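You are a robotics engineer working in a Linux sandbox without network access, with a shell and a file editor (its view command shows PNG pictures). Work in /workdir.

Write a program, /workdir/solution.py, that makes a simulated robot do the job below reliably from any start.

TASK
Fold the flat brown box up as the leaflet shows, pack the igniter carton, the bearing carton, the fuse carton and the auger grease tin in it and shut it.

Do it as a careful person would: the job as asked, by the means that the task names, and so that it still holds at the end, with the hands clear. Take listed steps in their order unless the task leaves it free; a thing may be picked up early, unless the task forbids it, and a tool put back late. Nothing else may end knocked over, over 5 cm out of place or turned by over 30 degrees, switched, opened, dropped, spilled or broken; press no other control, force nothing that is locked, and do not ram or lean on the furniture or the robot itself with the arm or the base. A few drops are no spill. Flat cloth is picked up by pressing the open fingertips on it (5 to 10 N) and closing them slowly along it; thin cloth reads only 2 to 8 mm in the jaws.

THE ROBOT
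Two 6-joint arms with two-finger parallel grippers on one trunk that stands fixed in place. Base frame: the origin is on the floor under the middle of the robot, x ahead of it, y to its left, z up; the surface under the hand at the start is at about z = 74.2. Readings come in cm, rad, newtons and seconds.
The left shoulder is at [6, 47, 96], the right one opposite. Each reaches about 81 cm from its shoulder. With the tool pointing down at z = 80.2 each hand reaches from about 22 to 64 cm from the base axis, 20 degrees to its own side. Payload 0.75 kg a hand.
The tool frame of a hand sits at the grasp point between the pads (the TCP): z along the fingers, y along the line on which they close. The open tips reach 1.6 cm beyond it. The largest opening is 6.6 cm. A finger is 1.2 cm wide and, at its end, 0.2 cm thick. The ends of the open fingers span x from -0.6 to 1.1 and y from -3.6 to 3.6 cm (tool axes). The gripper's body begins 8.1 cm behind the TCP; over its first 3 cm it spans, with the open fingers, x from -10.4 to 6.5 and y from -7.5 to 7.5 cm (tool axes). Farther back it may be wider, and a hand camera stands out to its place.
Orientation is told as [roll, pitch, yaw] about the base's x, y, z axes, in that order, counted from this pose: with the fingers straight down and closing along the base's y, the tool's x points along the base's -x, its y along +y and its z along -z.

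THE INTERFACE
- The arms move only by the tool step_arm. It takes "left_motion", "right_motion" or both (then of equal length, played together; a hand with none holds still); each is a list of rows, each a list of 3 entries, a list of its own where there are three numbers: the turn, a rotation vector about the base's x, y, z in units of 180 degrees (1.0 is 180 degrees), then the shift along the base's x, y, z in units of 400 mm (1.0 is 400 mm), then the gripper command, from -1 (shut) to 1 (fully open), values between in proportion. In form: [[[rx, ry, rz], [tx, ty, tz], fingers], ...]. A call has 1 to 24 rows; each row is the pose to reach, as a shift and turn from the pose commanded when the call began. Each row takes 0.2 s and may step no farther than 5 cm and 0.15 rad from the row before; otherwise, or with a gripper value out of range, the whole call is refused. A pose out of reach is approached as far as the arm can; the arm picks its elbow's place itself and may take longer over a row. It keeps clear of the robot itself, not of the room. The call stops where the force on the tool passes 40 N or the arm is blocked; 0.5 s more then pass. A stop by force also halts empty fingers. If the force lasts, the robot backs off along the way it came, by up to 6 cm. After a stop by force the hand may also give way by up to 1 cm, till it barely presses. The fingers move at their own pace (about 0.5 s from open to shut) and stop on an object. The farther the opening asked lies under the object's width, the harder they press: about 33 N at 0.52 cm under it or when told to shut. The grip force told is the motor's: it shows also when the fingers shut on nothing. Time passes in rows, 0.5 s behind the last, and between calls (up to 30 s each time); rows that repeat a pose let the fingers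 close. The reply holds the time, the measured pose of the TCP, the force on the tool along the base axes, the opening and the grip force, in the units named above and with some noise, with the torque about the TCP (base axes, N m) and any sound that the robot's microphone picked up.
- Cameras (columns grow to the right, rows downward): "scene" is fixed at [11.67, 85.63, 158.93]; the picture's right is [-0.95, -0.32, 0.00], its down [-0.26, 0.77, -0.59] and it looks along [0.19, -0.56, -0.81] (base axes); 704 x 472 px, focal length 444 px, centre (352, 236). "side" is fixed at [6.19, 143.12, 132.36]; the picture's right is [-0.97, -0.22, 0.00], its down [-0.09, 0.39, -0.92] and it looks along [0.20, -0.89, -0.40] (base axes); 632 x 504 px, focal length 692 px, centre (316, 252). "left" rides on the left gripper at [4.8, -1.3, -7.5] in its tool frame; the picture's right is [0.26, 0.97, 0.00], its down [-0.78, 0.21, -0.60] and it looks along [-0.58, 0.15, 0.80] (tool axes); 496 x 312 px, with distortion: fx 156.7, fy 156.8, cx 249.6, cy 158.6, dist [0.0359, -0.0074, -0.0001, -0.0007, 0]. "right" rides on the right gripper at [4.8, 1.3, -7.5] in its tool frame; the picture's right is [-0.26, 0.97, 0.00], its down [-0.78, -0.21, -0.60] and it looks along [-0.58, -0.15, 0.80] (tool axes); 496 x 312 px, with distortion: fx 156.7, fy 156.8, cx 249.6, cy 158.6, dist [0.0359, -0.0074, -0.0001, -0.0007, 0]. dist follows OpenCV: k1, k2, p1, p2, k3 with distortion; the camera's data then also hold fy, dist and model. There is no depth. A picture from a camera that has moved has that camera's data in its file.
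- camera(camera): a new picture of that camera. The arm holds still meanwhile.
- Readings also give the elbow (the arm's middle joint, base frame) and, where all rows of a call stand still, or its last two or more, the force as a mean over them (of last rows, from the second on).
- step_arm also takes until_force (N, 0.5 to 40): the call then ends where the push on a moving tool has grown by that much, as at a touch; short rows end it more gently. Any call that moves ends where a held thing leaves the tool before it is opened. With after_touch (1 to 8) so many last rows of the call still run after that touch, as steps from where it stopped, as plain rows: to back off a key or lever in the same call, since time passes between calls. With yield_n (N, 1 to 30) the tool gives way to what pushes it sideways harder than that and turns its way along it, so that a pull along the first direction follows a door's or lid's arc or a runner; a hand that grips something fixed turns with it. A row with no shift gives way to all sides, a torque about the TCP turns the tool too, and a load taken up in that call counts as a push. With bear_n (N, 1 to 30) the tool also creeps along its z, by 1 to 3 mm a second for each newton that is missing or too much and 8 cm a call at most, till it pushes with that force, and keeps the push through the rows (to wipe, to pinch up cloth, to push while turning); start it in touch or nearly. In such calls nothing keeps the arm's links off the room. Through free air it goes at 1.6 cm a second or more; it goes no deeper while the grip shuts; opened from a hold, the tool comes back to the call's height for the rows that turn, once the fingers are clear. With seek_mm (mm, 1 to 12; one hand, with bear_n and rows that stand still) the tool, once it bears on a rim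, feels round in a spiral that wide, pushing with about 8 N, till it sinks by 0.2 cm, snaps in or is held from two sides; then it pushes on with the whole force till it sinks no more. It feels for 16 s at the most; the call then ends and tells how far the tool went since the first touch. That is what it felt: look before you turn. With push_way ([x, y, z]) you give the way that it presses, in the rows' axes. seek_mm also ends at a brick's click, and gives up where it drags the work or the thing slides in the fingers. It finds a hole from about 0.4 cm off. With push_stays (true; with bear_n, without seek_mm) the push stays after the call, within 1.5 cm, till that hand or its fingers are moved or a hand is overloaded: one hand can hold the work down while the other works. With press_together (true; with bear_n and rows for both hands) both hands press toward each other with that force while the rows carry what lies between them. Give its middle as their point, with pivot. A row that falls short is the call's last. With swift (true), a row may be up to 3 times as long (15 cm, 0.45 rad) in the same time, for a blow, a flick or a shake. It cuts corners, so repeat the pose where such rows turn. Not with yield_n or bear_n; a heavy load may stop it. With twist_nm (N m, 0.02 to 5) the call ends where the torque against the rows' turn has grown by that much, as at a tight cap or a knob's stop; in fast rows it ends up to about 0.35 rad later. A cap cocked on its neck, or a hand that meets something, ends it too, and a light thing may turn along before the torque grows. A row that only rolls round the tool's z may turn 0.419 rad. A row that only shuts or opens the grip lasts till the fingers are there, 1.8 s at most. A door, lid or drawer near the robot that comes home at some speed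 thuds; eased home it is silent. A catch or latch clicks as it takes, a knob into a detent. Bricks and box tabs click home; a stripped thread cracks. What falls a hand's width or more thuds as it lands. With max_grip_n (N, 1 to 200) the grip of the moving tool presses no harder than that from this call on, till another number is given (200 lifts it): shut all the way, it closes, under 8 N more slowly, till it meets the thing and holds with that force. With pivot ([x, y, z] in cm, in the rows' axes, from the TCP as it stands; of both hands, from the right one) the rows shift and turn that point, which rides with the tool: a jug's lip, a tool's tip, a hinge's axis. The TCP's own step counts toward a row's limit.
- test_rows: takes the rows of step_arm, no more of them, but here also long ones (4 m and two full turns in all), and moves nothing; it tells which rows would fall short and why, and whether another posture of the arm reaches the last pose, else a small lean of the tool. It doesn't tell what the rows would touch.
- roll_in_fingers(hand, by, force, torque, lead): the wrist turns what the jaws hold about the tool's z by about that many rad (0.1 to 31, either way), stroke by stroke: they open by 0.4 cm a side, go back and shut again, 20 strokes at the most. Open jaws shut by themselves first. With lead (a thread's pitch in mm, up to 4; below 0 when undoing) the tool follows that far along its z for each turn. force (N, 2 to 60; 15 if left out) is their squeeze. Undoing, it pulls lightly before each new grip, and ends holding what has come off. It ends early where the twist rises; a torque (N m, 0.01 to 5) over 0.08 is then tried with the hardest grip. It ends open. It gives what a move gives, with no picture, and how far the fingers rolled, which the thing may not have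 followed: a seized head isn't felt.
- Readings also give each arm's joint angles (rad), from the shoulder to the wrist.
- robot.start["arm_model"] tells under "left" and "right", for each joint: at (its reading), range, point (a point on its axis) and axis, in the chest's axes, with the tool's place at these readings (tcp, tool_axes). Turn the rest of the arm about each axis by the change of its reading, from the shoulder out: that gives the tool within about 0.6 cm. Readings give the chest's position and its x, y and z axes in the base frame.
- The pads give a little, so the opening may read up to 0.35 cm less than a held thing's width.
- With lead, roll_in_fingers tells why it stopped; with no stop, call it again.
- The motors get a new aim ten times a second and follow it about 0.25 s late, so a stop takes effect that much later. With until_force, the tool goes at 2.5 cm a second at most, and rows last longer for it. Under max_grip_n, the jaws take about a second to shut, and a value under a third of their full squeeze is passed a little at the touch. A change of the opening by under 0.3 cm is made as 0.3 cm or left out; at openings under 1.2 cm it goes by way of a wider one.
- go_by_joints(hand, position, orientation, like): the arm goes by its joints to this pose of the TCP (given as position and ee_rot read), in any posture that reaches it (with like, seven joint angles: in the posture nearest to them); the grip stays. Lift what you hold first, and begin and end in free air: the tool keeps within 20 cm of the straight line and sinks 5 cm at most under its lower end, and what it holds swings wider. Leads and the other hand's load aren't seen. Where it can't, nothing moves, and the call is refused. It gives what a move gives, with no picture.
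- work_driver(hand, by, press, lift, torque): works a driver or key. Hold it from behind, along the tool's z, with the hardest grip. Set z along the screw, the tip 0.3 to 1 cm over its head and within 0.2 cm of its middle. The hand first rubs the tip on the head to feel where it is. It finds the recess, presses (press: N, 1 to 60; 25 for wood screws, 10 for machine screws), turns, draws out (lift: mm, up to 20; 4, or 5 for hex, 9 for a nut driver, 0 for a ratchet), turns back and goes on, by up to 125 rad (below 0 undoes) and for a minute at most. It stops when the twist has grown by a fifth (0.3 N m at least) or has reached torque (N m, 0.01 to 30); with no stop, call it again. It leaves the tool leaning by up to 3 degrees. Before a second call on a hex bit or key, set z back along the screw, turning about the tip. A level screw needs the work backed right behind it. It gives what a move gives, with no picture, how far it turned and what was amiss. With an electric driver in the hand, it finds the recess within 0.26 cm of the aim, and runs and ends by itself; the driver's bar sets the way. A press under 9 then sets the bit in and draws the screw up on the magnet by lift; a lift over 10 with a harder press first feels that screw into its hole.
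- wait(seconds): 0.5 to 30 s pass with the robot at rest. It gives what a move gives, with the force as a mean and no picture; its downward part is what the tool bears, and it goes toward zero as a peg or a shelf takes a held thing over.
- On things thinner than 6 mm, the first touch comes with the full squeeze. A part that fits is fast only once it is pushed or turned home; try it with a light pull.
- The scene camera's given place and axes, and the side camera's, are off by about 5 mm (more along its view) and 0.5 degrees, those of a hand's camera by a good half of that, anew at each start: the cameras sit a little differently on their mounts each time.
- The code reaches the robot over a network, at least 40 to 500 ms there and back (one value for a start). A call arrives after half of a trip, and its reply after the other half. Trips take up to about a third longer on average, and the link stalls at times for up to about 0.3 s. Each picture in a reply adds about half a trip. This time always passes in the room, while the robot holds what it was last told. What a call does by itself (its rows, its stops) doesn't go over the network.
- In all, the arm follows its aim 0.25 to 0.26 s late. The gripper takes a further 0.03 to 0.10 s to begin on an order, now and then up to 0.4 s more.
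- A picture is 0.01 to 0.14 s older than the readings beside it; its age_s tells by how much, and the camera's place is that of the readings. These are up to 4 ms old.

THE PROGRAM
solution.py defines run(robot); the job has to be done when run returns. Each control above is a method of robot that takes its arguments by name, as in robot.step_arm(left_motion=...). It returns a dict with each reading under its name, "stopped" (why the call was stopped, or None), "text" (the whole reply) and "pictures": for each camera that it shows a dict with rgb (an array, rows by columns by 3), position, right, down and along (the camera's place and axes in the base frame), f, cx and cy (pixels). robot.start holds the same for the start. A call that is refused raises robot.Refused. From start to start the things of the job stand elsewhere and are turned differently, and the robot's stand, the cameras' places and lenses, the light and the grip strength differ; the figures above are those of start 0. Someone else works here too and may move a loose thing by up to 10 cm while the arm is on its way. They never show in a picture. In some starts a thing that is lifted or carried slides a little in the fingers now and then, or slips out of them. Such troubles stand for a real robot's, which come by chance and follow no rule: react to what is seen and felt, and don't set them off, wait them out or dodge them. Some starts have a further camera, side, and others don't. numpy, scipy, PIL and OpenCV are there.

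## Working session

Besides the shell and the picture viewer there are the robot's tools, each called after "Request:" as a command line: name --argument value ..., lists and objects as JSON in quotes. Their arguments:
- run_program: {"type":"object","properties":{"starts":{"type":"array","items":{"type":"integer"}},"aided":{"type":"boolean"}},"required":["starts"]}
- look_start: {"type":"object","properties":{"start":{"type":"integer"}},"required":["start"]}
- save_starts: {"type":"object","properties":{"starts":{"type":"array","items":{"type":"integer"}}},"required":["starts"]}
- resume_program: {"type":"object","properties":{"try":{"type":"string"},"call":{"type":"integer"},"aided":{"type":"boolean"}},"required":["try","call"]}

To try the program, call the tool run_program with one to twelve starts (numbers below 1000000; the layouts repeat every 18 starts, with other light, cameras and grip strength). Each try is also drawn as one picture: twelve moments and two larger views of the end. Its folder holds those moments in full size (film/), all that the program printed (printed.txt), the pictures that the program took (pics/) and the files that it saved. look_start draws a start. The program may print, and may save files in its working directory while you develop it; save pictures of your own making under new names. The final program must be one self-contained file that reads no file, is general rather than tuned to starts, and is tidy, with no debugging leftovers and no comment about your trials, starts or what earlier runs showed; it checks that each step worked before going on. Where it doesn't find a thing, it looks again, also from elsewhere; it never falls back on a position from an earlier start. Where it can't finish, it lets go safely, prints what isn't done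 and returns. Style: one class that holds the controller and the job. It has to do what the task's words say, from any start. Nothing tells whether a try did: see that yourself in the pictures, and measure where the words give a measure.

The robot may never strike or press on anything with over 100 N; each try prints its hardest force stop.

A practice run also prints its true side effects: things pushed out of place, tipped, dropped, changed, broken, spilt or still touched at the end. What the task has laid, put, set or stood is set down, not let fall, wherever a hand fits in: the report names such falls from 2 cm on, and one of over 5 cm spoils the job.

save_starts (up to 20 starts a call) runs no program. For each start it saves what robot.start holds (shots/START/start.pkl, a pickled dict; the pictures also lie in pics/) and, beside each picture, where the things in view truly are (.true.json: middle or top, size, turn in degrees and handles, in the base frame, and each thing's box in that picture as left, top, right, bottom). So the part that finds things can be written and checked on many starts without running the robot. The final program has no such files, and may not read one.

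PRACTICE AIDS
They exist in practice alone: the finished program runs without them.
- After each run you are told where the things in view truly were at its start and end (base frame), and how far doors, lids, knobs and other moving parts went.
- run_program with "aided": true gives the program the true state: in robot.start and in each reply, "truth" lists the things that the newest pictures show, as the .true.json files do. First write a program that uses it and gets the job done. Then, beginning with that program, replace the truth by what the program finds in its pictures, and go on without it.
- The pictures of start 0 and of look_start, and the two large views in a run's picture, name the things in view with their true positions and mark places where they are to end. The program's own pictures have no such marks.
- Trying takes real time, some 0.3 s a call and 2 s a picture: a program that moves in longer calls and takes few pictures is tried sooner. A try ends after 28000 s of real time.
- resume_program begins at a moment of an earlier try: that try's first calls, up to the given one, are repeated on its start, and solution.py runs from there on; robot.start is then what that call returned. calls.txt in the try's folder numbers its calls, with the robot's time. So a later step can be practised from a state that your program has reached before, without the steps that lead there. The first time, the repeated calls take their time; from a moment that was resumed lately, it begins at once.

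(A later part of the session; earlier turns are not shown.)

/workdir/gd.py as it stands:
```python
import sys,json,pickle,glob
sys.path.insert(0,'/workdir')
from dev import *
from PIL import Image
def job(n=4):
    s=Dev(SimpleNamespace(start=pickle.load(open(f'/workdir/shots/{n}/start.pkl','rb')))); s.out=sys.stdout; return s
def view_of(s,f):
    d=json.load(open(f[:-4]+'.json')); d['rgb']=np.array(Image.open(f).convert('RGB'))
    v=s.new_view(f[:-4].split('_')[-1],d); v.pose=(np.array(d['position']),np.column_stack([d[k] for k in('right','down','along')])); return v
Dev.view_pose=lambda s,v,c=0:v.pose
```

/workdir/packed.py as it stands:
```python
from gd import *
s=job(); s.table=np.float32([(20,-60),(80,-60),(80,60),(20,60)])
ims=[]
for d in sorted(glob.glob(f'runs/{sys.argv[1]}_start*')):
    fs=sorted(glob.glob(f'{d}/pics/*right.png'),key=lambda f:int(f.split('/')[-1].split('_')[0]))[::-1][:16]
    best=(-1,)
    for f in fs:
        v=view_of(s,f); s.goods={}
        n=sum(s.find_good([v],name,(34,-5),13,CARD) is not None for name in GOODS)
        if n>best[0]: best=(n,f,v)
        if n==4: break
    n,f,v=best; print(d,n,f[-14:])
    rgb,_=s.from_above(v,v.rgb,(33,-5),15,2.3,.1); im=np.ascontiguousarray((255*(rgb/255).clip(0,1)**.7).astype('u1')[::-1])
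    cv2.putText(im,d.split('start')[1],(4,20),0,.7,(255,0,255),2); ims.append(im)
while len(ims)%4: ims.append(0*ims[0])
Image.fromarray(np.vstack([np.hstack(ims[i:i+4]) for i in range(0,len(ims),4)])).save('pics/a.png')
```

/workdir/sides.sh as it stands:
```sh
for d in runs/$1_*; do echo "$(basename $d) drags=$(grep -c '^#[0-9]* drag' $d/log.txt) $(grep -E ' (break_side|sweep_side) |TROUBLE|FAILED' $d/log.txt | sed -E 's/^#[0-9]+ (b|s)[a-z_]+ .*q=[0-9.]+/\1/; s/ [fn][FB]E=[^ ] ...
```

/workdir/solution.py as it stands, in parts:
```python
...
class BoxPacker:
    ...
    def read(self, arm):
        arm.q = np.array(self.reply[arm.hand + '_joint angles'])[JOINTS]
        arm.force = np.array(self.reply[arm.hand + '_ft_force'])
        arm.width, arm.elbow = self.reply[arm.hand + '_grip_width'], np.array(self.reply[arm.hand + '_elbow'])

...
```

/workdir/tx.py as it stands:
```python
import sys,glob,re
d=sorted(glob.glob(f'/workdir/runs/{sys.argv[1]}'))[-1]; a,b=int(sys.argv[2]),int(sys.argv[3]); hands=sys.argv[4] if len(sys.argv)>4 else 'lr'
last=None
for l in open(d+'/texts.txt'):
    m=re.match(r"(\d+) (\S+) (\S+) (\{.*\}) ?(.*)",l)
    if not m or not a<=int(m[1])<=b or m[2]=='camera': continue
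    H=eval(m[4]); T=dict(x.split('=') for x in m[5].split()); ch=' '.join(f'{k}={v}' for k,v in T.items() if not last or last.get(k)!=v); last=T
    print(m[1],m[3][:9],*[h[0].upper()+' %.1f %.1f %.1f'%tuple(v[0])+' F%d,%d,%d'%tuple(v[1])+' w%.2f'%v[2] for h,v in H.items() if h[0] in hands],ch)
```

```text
truly, at the end (base frame, cm): flat brown box inside top [33.6, -3.7, 74.5], turned -4.0 degrees; flat brown box wall top middle [33.0, -12.7, 79.3], turned to 87.1 degrees (shut 90.0, open 0.0); flat brown box front wall middle [33.0, -13.0, 76.8], turned to 89.4 degrees (shut 90.0, open 0.0); flat brown box inner wall middle [33.1, -12.3, 76.9], turned to 92.0 degrees (shut 90.0, open 0.0); flat brown box lid flap middle [33.1, -11.9, 76.6], turned to 85.1 degrees (shut 90.0, open 0.0); flat brown box back wall middle [34.3, 5.4, 76.8], turned to 87.6 degrees (shut 90.0, open 0.0); flat brown box lid middle [33.7, -3.2, 78.9], turned to 94.6 degrees (shut 90.0, open 0.0); flat brown box left lid wing middle [24.1, -2.8, 77.0], turned to 94.8 degrees (shut 90.0, open 0.0); flat brown box left side middle [23.5, -3.2, 76.8], turned to 90.4 degrees (shut 90.0, open 0.0); flat brown box right side middle [43.7, -4.6, 76.8], turned to 90.3 degrees (shut 90.0, open 0.0); box leaflet middle [60.0, 43.4, 87.5], turned -87.0 degrees
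truly, parts that move: flat brown box right back ear turns from 90 (shut) to 0 (open) degrees: 0 at the start, -30.9 to 163.5 on the way, 90 at the end; flat brown box back wall turns from 90 (shut) to 0 (open) degrees: -0 at the start, -0.6 to 90.5 on the way, 87.6 at the end; flat brown box right side turns from 90 (shut) to 0 (open) degrees: 0 at the start, 0 to 147.4 on the way, 90.3 at the end; flat brown box right lid wing turns from 90 (shut) to 0 (open) degrees: 0 at the start, 0 to 172 on the way, 93.1 at the end; flat brown box lid turns from 90 (shut) to 0 (open) degrees: 0 at the start, -7.1 to 94.6 on the way, 94.6 at the end; flat brown box inner wall turns from 90 (shut) to 0 (open) degrees: 0 at the start, 0 to 109.9 on the way, 92 at the end; flat brown box wall top turns from 90 (shut) to 0 (open) degrees: -0 at the start, -0.2 to 97.8 on the way, 87.1 at the end; flat brown box left back ear turns from 90 (shut) to 0 (open) degrees: 0 at the start, -42.3 to 161.9 on the way, 90 at the end

start 183: the program ran to its end; ended at 1414 s after 837 calls; force stops 2, the hardest at 45 N; side effects: none; picture: runs/102_start183/film.png
truly, at the start (base frame, cm): flat brown box middle [33.9, 24.9, 74.3], turned -19.0 degrees; igniter carton middle [33.8, -7.4, 75.3], turned 100.0 degrees; flat brown box inside top [34.0, 25.0, 74.5], turned -19.0 degrees; bearing carton middle [23.4, -6.1, 75.2], turned -85.0 degrees; fuse carton middle [35.3, -20.1, 75.2], turned 176.0 degrees; auger grease tin middle [44.0, -5.2, 75.3], turned 112.0 degrees; flat brown box right side middle [45.8, 20.7, 74.3], turned to 0.0 degrees (shut 90.0, open 0.0); flat brown box front wall middle [30.1, 13.9, 74.3], turned to -0.0 degrees (shut 90.0,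 open 0.0); flat brown box right front ear middle [41.9, 9.6, 74.3], turned to -0.0 degrees (shut 90.0, open 0.0); flat brown box wall top middle [29.1, 11.3, 74.3], turned to -0.0 degrees (shut 90.0, open 0.0); flat brown box inner wall middle [28.2, 8.7, 74.3], turned to 0.0 degrees (shut 90.0, open 0.0); box leaflet middle [62.9, 17.9, 87.5], turned -101.0 degrees; flat brown box back wall middle [37.8, 35.8, 74.3], turned to -0.0 degrees (shut 90.0, open 0.0); flat brown box right back ear middle [49.7, 31.6, 74.3], turned to 0.0 degrees (shut 90.0, open 0.0); flat brown box left side middle [22.0, 29.1, 74.3], turned to 0.0 degrees (shut 90.0, open 0.0); flat brown box left front ear middle [18.1, 18.0, 74.3], turned to -0.0 degrees (shut 90.0, open 0.0)
truly, at the end (base frame, cm): flat brown box middle [33.7, -5.7, 74.3], turned -3.0 degrees; flat brown box inside top [33.7, -5.5, 74.5], turned -3.0 degrees; flat brown box wall top middle [33.2, -14.5, 79.3], turned to 83.1 degrees (shut 90.0, open 0.0); flat brown box front wall middle [33.2, -14.8, 76.8], turned to 89.5 degrees (shut 90.0, open 0.0); flat brown box inner wall middle [33.2, -14.1, 76.9], turned to 96.0 degrees (shut 90.0, open 0.0); flat brown box lid flap middle [33.3, -13.7, 76.6], turned to 85.1 degrees (shut 90.0, open 0.0); flat brown box back wall middle [34.3, 3.6, 76.8], turned to 87.6 degrees (shut 90.0, open 0.0); flat brown box lid middle [33.8, -5.0, 78.9], turned to 94.6 degrees (shut 90.0, open 0.0); flat brown box left lid wing middle [24.2, -4.7, 77.0], turned to 95.1 degrees (shut 90.0, open 0.0); flat brown box left side middle [23.6, -5.1, 76.8], turned to 90.2 degrees (shut 90.0, open 0.0); flat brown box right lid wing middle [43.3, -5.8, 77.0], turned to 93.4 degrees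 (shut 90.0, open 0.0); flat brown box right side middle [43.9, -6.3, 76.8], turned to 90.2 degrees (shut 90.0, open 0.0); box leaflet middle [63.1, 17.9, 87.5], turned -101.0 degrees
truly, parts that move: flat brown box right side turns from 90 (shut) to 0 (open) degrees: 0 at the start, 0 to 156.5 on the way, 90.2 at the end; flat brown box front wall turns from 90 (shut) to 0 (open) degrees: -0 at the start, -0 to 90.4 on the way, 89.5 at the end; flat brown box right front ear turns from 90 (shut) to 0 (open) degrees: -0 at the start, -63.6 to 157.8 on the way, 89.6 at the end; flat brown box wall top turns from 90 (shut) to 0 (open) degrees: -0 at the start, -0 to 97.5 on the way, 83.1 at the end; flat brown box inner wall turns from 90 (shut) to 0 (open) degrees: 0 at the start, 0 to 110.1 on the way, 96 at the end; flat brown box back wall turns from 90 (shut) to 0 (open) degrees: -0 at the start, -0.8 to 90.5 on the way, 87.6 at the end; flat brown box right back ear turns from 90 (shut) to 0 (open) degrees: 0 at the start, -63.6 to 163.5 on the way, 89.5 at the end; flat brown box left side turns from 90 (shut) to 0 (open) degrees: 0 at the start, 0 to 151.6 on the way, 90.2 at the end

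start 184: the program ran to its end; ended at 879 s after 632 calls; force stops 1, the hardest at 40 N; side effects: none; picture: runs/102_start184/film.png
truly, at the start (base frame, cm): flat brown box middle [36.3, 9.4, 74.3], turned 3.0 degrees; igniter carton middle [39.6, -16.9, 75.3], turned -72.0 degrees; flat brown box inside top [36.3, 9.5, 74.5], turned 3.0 degrees; bearing carton middle [51.0, -24.7, 75.2], turned 140.0 degrees; fuse carton middle [36.7, -28.7, 75.2], turned -78.0 degrees; auger grease tin middle [53.1, -12.3, 75.3], turned -42.0 degrees; flat brown box front wall middle [37.0, -2.2, 74.3], turned to -0.0 degrees (shut 90.0, open 0.0); flat brown box wall top middle [37.2, -5.0, 74.3], turned to -0.0 degrees (shut 90.0, open 0.0); flat brown box inner wall middle [37.4, -7.8, 74.3], turned to 0.0 degrees (shut 90.0, open 0.0); flat brown box left front ear middle [24.5, -3.1, 74.3], turned to -0.0 degrees (shut 90.0, open 0.0); flat brown box left side middle [23.7, 8.6, 74.3], turned to 0.0 degrees (shut 90.0, open 0.0); flat brown box right front ear middle [49.6, -1.6, 74.3], turned to -0.0 degrees (shut 90.0, open 0.0); flat brown box right side middle [48.9, 10.1, 74.3], turned to 0.0 degrees (shut 90.0, open 0.0); flat brown box back wall middle [35.7, 21.0, 74.3], turned to -0.0 degrees (shut 90.0, open 0.0); flat brown box left back ear middle [23.1, 20.2, 74.3], turned to 0.0 degrees (shut 90.0, open 0.0); flat brown box right back ear middle [48.2, 21.7, 74.3], turned to 0.0 degrees (shut 90.0, open 0.0)
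truly, at the end (base frame, cm): flat brown box middle [33.8, -4.0, 74.3], turned -3.0 degrees; flat brown box inside top [33.8, -3.9, 74.5], turned -3.0 degrees; flat brown box wall top middle [33.3, -12.9, 79.3], turned to 88.1 degrees (shut 90.0, open 0.0); flat brown box front wall middle [33.3, -13.2, 76.8], turned to 89.4 degrees (shut 90.0, open 0.0); flat brown box inner wall middle [33.3, -12.5, 76.9], turned to 91.1 degrees (shut 90.0, open 0.0); flat brown box lid flap middle [33.3, -12.1, 76.6], turned to 85.1 degrees (shut 90.0, open 0.0); flat brown box back wall middle [34.3, 5.2, 76.8], turned to 87.6 degrees (shut 90.0, open 0.0); flat brown box lid middle [33.8, -3.3, 78.9], turned to 94.6 degrees (shut 90.0, open 0.0); flat brown box left side middle [23.7, -3.5, 76.8], turned to 90.5 degrees (shut 90.0, open 0.0); flat brown box right side middle [43.9, -4.6, 76.8], turned to 90.9 degrees (shut 90.0, open 0.0); box leaflet middle [76.3, 11.2, 87.5], turned -80.0 degrees
truly, parts that move: flat brown box front wall turns from 90 (shut) to 0 (open) degrees: -0 at the start, -0 to 90.4 on the way, 89.4 at the end; flat brown box wall top turns from 90 (shut) to 0 (open) degrees: -0 at the start, -0 to 97.4 on the way, 88.1 at the end; flat brown box inner wall turns from 90 (shut) to 0 (open) degrees: 0 at the start, 0 to 110.3 on the way, 91.1 at the end; flat brown box left front ear turns from 90 (shut) to 0 (open) degrees: -0 at the start, -27.1 to 158.5 on the way, 89.6 at the end; flat brown box left side turns from 90 (shut) to 0 (open) degrees: 0 at the start, 0 to 145.9 on the way, 90.5 at the end; flat brown box right front ear turns from 90 (shut) to 0 (open) degrees: -0 at the start, -29.6 to 157.1 on the way, 89.6 at the end; flat brown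 box right side turns from 90 (shut) to 0 (open) degrees: 0 at the start, 0 to 147.2 on the way, 90.9 at the end; flat brown box back wall turns from 90 (shut) to 0 (open) degrees: -0 at the start, -0.5 to 90.5 on the way, 87.6 at the end

start 185: the program ran to its end; ended at 1046 s after 696 calls; force stops 0; side effects: none; picture: runs/102_start185/film.png
truly, at the start (base frame, cm): flat brown box middle [47.6, 28.1, 74.3], turned 20.0 degrees; igniter carton middle [39.0, -0.2, 75.3], turned 118.0 degrees; flat brown box inside top [47.6, 28.2, 74.5], turned 20.0 degrees; bearing carton middle [51.8, -13.1, 75.2], turned 29.0 degrees; fuse carton middle [27.9, -6.9, 75.2], turned 99.0 degrees; auger grease tin middle [50.7, -1.6, 75.3], turned -59.0 degrees; flat brown box left side middle [35.8, 23.8, 74.3], turned to 0.0 degrees (shut 90.0, open 0.0); flat brown box left front ear middle [39.8, 12.8, 74.3], turned to -0.0 degrees (shut 90.0, open 0.0); flat brown box left back ear middle [31.9, 34.7, 74.3], turned to 0.0 degrees (shut 90.0, open 0.0); flat brown box front wall middle [51.6, 17.1, 74.3], turned to -0.0 degrees (shut 90.0, open 0.0); flat brown box wall top middle [52.5, 14.5, 74.3], turned to -0.0 degrees (shut 90.0, open 0.0); flat brown box back wall middle [43.7, 39.0, 74.3], turned to -0.0 degrees (shut 90.0, open 0.0); flat brown box inner wall middle [53.5, 11.9, 74.3], turned to 0.0 degrees (shut 90.0, open 0.0); flat brown box left lid wing middle [28.9, 45.8, 74.3], turned to 0.0 degrees (shut 90.0, open 0.0); flat brown box right side middle [59.5, 32.4, 74.3], turned to 0.0 degrees (shut 90.0, open 0.0); flat brown box right front ear middle [63.5, 21.3, 74.3], turned to -0.0 degrees (shut 90.0, open 0.0)
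truly, at the end (base frame, cm): flat brown box inside top [34.4, -4.9, 74.5], turned -4.0 degrees; flat brown box wall top middle [33.8, -13.9, 79.3], turned to 84.3 degrees (shut 90.0, open 0.0); flat brown box front wall middle [33.8, -14.2, 76.8], turned to 89.4 degrees (shut 90.0, open 0.0); flat brown box inner wall middle [33.8, -13.5, 76.9], turned to 94.8 degrees (shut 90.0, open 0.0); flat brown box lid flap middle [33.9, -13.0, 76.6], turned to 85.1 degrees (shut 90.0, open 0.0); flat brown box back wall middle [35.1, 4.2, 76.8], turned to 87.6 degrees (shut 90.0, open 0.0); flat brown box lid middle [34.5, -4.3, 78.9], turned to 94.6 degrees (shut 90.0, open 0.0); flat brown box left lid wing middle [25.0, -3.9, 77.0], turned to 95.7 degrees (shut 90.0, open 0.0); flat brown box left side middle [24.3, -4.4, 76.8], turned to 90.6 degrees (shut 90.0, open 0.0); flat brown box right side middle [44.5, -5.7, 76.8], turned to 90.6 degrees (shut 90.0, open 0.0)
truly, parts that move: flat brown box left side turns from 90 (shut) to 0 (open) degrees: 0 at the start, 0 to 150.1 on the way, 90.6 at the end; flat brown box left front ear turns from 90 (shut) to 0 (open) degrees: -0 at the start, -42.5 to 157 on the way, 89.6 at the end; flat brown box left back ear turns from 90 (shut) to 0 (open) degrees: 0 at the start, -42.5 to 163.6 on the way, 90 at the end; flat brown box front wall turns from 90 (shut) to 0 (open) degrees: -0 at the start, -1.9 to 90 on the way, 89.4 at the end; flat brown box wall top turns from 90 (shut) to 0 (open) degrees: -0 at the start, -0 to 97.5 on the way, 84.3 at the end; flat brown box back wall turns from 90 (shut) to 0 (open) degrees: -0 at the start, -0.6 to 90.5 on the way, 87.6 at the end; flat brown box inner wall turns from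 90 (shut) to 0 (open) degrees: 0 at the start, 0 to 110.3 on the way, 94.8 at the end; flat brown box left lid wing turns from 90 (shut) to 0 (open) degrees: 0 at the start, 0 to 172 on the way, 95.7 at the end

start 186: the program ran to its end; ended at 960 s after 672 calls; force stops 0; side effects: none; picture: runs/102_start186/film.png
truly, at the start (base frame, cm): flat brown box middle [38.7, 18.2, 74.3], turned -11.0 degrees; igniter carton middle [28.8, -9.0, 75.3], turned -131.0 degrees; flat brown box inside top [38.7, 18.4, 74.5], turned -11.0 degrees; bearing carton middle [54.3, -9.2, 75.2], turned 97.0 degrees; fuse carton middle [47.2, -16.6, 75.2], turned 105.0 degrees; auger grease tin middle [45.0, -8.4, 75.3], turned 15.0 degrees; flat brown box front wall middle [36.6, 6.8, 74.3], turned to -0.0 degrees (shut 90.0, open 0.0); flat brown box wall top middle [36.0, 4.0, 74.3], turned to -0.0 degrees (shut 90.0, open 0.0); flat brown box left front ear middle [24.1, 9.0, 74.3], turned to -0.0 degrees (shut 90.0, open 0.0); flat brown box left side middle [26.3, 20.5, 74.3], turned to 0.0 degrees (shut 90.0, open 0.0); flat brown box inner wall middle [35.5, 1.3, 74.3], turned to 0.0 degrees (shut 90.0, open 0.0); flat brown box right front ear middle [48.9, 4.3, 74.3], turned to -0.0 degrees (shut 90.0, open 0.0); flat brown box right side middle [51.1, 15.9, 74.3], turned to 0.0 degrees (shut 90.0, open 0.0); flat brown box back wall middle [40.8, 29.6, 74.3], turned to -0.0 degrees (shut 90.0, open 0.0); flat brown box left back ear middle [28.4, 31.9, 74.3], turned to 0.0 degrees (shut 90.0, open 0.0); flat brown box right back ear middle [53.2, 27.3, 74.3], turned to 0.0 degrees (shut 90.0, open 0.0)
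truly, at the end (base frame, cm): flat brown box middle [33.8, -5.6, 74.3], turned -4.0 degrees; flat brown box inside top [33.9, -5.4, 74.5], turned -4.0 degrees; flat brown box wall top middle [33.2, -14.4, 79.3], turned to 88.8 degrees (shut 90.0, open 0.0); flat brown box front wall middle [33.1, -14.7, 76.8], turned to 89.4 degrees (shut 90.0, open 0.0); flat brown box inner wall middle [33.2, -14.0, 76.9], turned to 90.4 degrees (shut 90.0, open 0.0); flat brown box lid flap middle [33.2, -13.6, 76.6], turned to 85.2 degrees (shut 90.0, open 0.0); flat brown box back wall middle [34.5, 3.7, 76.8], turned to 87.6 degrees (shut 90.0, open 0.0); flat brown box lid middle [33.9, -4.9, 78.9], turned to 94.6 degrees (shut 90.0, open 0.0); flat brown box left side middle [23.7, -4.8, 76.8], turned to 90.3 degrees (shut 90.0, open 0.0); flat brown box right side middle [44.0, -6.3, 76.8], turned to 90.2 degrees (shut 90.0, open 0.0); box leaflet middle [69.4, 24.2, 87.5], turned -100.0 degrees
truly, parts that move: flat brown box front wall turns from 90 (shut) to 0 (open) degrees: -0 at the start, -0.1 to 89.7 on the way, 89.4 at the end; flat brown box wall top turns from 90 (shut) to 0 (open) degrees: -0 at the start, -0 to 97.4 on the way, 88.8 at the end; flat brown box left front ear turns from 90 (shut) to 0 (open) degrees: -0 at the start, -32.8 to 157 on the way, 89.6 at the end; flat brown box left side turns from 90 (shut) to 0 (open) degrees: 0 at the start, 0 to 147.8 on the way, 90.3 at the end; flat brown box inner wall turns from 90 (shut) to 0 (open) degrees: 0 at the start, 0 to 101.6 on the way, 90.4 at the end; flat brown box right front ear turns from 90 (shut) to 0 (open) degrees: -0 at the start, -37.1 to 157.6 on the way, 89.6 at the end; flat brown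 box right side turns from 90 (shut) to 0 (open) degrees: 0 at the start, 0 to 149 on the way, 90.2 at the end; flat brown box back wall turns from 90 (shut) to 0 (open) degrees: -0 at the start, -1.1 to 90.5 on the way, 87.6 at the end

start 187: the program ran to its end; ended at 900 s after 641 calls; force stops 0; side effects: none; picture: runs/102_start187/film.png
truly, at the start (base frame, cm): flat brown box middle [30.8, 24.1, 74.3], turned 9.0 degrees; igniter carton middle [30.9, -3.2, 75.3], turned -84.0 degrees; flat brown box inside top [30.8, 24.2, 74.5], turned 9.0 degrees; bearing carton middle [33.1, -21.1, 75.2], turned -47.0 degrees; fuse carton middle [42.0, -1.7, 75.2], turned 94.0 degrees; auger grease tin middle [39.0, -10.4, 75.3], turned 59.0 degrees; flat brown box right side middle [43.2, 26.1, 74.3], turned to 0.0 degrees (shut 90.0, open 0.0); flat brown box right front ear middle [45.1, 14.5, 74.3], turned to -0.0 degrees (shut 90.0, open 0.0); flat brown box front wall middle [32.7, 12.6, 74.3], turned to -0.0 degrees (shut 90.0, open 0.0); flat brown box wall top middle [33.1, 9.8, 74.3], turned to -0.0 degrees (shut 90.0, open 0.0); flat brown box right back ear middle [41.3, 37.5, 74.3], turned to 0.0 degrees (shut 90.0, open 0.0); flat brown box back wall middle [28.9, 35.5, 74.3], turned to -0.0 degrees (shut 90.0, open 0.0); box leaflet middle [62.2, 31.1, 87.5], turned -88.0 degrees; flat brown box inner wall middle [33.6, 7.1, 74.3], turned to 0.0 degrees (shut 90.0, open 0.0); flat brown box left side middle [18.3, 22.0, 74.3], turned to 0.0 degrees (shut 90.0, open 0.0); flat brown box left front ear middle [20.3, 10.4, 74.3], turned to -0.0 degrees (shut 90.0, open 0.0)
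truly, at the end (base frame, cm): flat brown box inside top [35.0, -3.6, 74.5], turned -2.0 degrees; flat brown box wall top middle [34.6, -12.6, 79.3], turned to 84.7 degrees (shut 90.0, open 0.0); flat brown box front wall middle [34.6, -12.9, 76.8], turned to 89.4 degrees (shut 90.0, open 0.0); flat brown box inner wall middle [34.6, -12.2, 76.9], turned to 94.4 degrees (shut 90.0, open 0.0); flat brown box lid flap middle [34.7, -11.8, 76.7], turned to 85.5 degrees (shut 90.0, open 0.0); flat brown box back wall middle [35.4, 5.5, 76.8], turned to 87.6 degrees (shut 90.0, open 0.0); flat brown box lid middle [35.0, -3.1, 79.0], turned to 94.2 degrees (shut 90.0, open 0.0); flat brown box left lid wing middle [25.5, -2.9, 77.1], turned to 95.8 degrees (shut 90.0, open 0.0); flat brown box left side middle [24.9, -3.3, 76.8], turned to 90.2 degrees (shut 90.0, open 0.0); flat brown box right lid wing middle [44.6, -3.7, 77.1], turned to 94.5 degrees (shut 90.0, open 0.0); flat brown box right side middle [45.1, -4.2, 76.8], turned to 90.1 degrees (shut 90.0, open 0.0); box leaflet middle [62.2, 31.1, 87.5], turned -88.0 degrees
truly, parts that move: flat brown box right side turns from 90 (shut) to 0 (open) degrees: 0 at the start, 0 to 147.4 on the way, 90.1 at the end; flat brown box right front ear turns from 90 (shut) to 0 (open) degrees: -0 at the start, -30.8 to 157 on the way, 89.6 at the end; flat brown box front wall turns from 90 (shut) to 0 (open) degrees: -0 at the start, -0.1 to 90.5 on the way, 89.4 at the end; flat brown box wall top turns from 90 (shut) to 0 (open) degrees: -0 at the start, -0 to 97.4 on the way, 84.7 at the end; flat brown box right back ear turns from 90 (shut) to 0 (open) degrees: 0 at the start, -30.7 to 163.5 on the way, 90 at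 the end; flat brown box back wall turns from 90 (shut) to 0 (open) degrees: -0 at the start, -0.8 to 90.5 on the way, 87.6 at the end; flat brown box inner wall turns from 90 (shut) to 0 (open) degrees: 0 at the start, 0 to 110 on the way, 94.4 at the end; flat brown box left side turns from 90 (shut) to 0 (open) degrees: 0 at the start, 0 to 149.2 on the way, 90.2 at the end
```

```bash
cd /workdir; cp safe_5.py solution.py; grep -H "TROUBLE\|FAILED\|PULL\|meet the" runs/102_*/log.txt | sed 's#runs/102_start##; s#/log.txt##' | cut -c1-210; grep -c "== shut" runs/102_*/log.txt | tr '\n' ' '
```

```text
179:   >> 252 right hand out of reach, approached as far as the arm can: row 1 (row 1: the arm would meet the robot's body; short by 1.7 cm and 0.035 rad)
179:TROUBLE 404 stopped in row 2 (right hand): the force on the tool passed its limit at 40 N (the reading ['close_front:1555', 'click_tabs:1540', 'move:341', 'play:67', 'play:384'] x=35.1 y=7.7 FW=89.5 WT=80.1
181:TROUBLE 311 stopped in row 2 (right hand): the force on the tool passed its limit at 40 N (the reading ['close_front:1555', 'click_tabs:1540', 'move:341', 'play:67', 'play:384'] x=35.9 y=7.4 FW=89.5 WT=80.3
183:   >> 193 right hand out of reach, approached as far as the arm can: row 1 (row 1: the arm would meet the robot's body; short by 1.5 cm and 0.035 rad)
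183:TROUBLE 322 stopped in row 2 (left hand): the force on the tool passed its limit at 40 N (the readings ['close_front:1554', 'roll_front:1521', 'move:341', 'play:67', 'play:384'] x=35.5 y=7.7 FW=88.7 WT=96.6
183:TROUBLE 613 stopped in row 6 (right hand): the held thing left the tool; the commanded pose is now the ['<lambda>:1205', 'put_in:1199', 'transfer:1114', 'approach:430', 'travel:424', 'move:341', 'play:67', 
183:   >> PULL 641 igniter carton [ 29.57 -27.01 175.39] [[29.1, -27.4, 75.8], -5.0, 90, 641]
183:TROUBLE 654 stopped in row 1 (right hand): the force on the tool passed its limit at 45 N (the reading ['<lambda>:1205', 'put_in:1199', 'transfer:1094', 'line_up:1072', 'search_goods:994', 'inspect:1010', '
183:   >> PULL 682 igniter carton [ 29.6  -26.97 175.91] [[29.2, -27.3, 75.8], -5.0, 90, 682]
183:TROUBLE 779 stopped in row 5 (right hand): the held thing left the tool; the commanded pose is now the ['<lambda>:1205', 'put_in:1199', 'transfer:1114', 'approach:430', 'travel:424', 'move:341', 'play:67', 
184:TROUBLE 175 stopped in row 2 (right hand): the force on the tool passed its limit at 40 N (the reading ['step:1391', 'break_side:1318', 'let_go:1296', 'move:341', 'play:67', 'play:384'] x=39.3 y=5.1 yaw=-1.
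runs/102_start176/log.txt:1 runs/102_start177/log.txt:1 runs/102_start178/log.txt:1 runs/102_start179/log.txt:1 runs/102_start180/log.txt:1 runs/102_start181/log.txt:1 runs/102_start182/log.txt:1 runs/102_start183/log.txt:1 runs/102_start184/log.txt:1 runs/102_start185/log.txt:1 runs/102_start186/log.txt:1 runs/102_start187/log.txt:1 
```

```bash
cd /workdir; cmp solution.py safe_5.py && cmp solution.py runs/101_start175/solution.py && echo "solution.py is the version run in 101"; python3 -c "import ast;t=ast.parse(open('solution.py').read());print([n.name for n in t.body if isinstance(n,ast.ClassDef)])"; grep -n "print(\|^import\|^from\|open(\|truth" solution.py; python3 packed.py 102 | tr '\n' ' '; python3 tx.py 102_start183 652 655 r | cut -c1-120; grep -H "TROUBLE.*held thing left" runs/102_*/log.txt | wc -l
```

```text
solution.py is the version run in 101
['BoxPacker']
11:import re
12:from contextlib import suppress
13:from types import SimpleNamespace
15:import cv2
16:import numpy as np
17:from scipy.linalg import block_diag
882:    def footprint(self, name, pose):
893:        return [self.footprint(other, pose) for other, pose in self.goods.items() if other != name and pose is not None]
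1014:        outline = self.footprint(name, pose)
1108:        base = np.insert(self.footprint(name, pose), 2, TABLE + self.rise_at(pose), axis=1)
1132:        return far or self.footprint(name, pose)[:, 1].max() > self.free_line
1138:                corners = self.footprint(name, place)
1157:            places = sorted((p for p in places if inside(self.footprint(name, p), edges).max() < -0.7), key=sum)
1178:        return pose is not None and np.all(np.abs(self.footprint(name, self.in_box(pose))) < (10.1, 9.1))
1829:                print(f"Stopped: {trouble}. Not done: {', '.join(what for what, _ in stages[i:])}.")
1831:        print('The box is folded, packed and shut.')
runs/102_start176 4 /635_right.png runs/102_start177 4 /659_right.png runs/102_start178 4 /620_right.png runs/102_start179 4 /737_right.png runs/102_start180 3 /696_right.png runs/102_start181 4 /646_right.png runs/102_start182 3 /688_right.png runs/102_start183 3 /846_right.png runs/102_start184 3 /639_right.png runs/102_start185 4 /702_right.png runs/102_start186 4 /676_right.png runs/102_start187 4 /643_right.png 652 play R -3.4 -22.6 3.2 F-6,-1,17 w0.00 x=33.7 y=-5.2 yaw=-2.93 FW=89.5 WT=80 IW=99 BW=27.1 L=7.9 LF=58.8 fS=90.2 fFE=
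653 play R -3.3 -22.6 3.1 F-4,-4,23 w0.00 
654 play R -3.3 -22.4 3.2 F0,0,1 w0.00 
655 play R -3.3 -22.4 3.2 F0,0,1 w0.00 
2
```

View /workdir/pics/a.png

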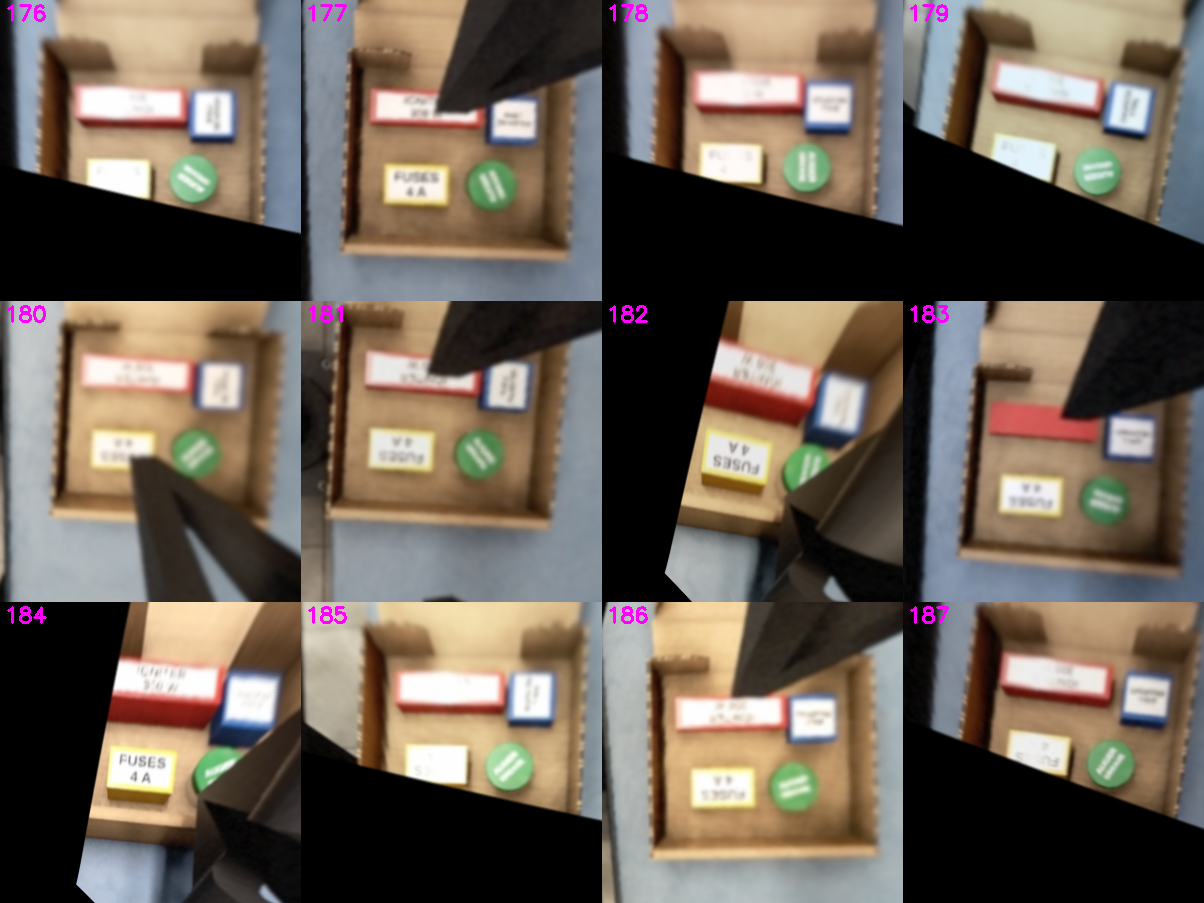

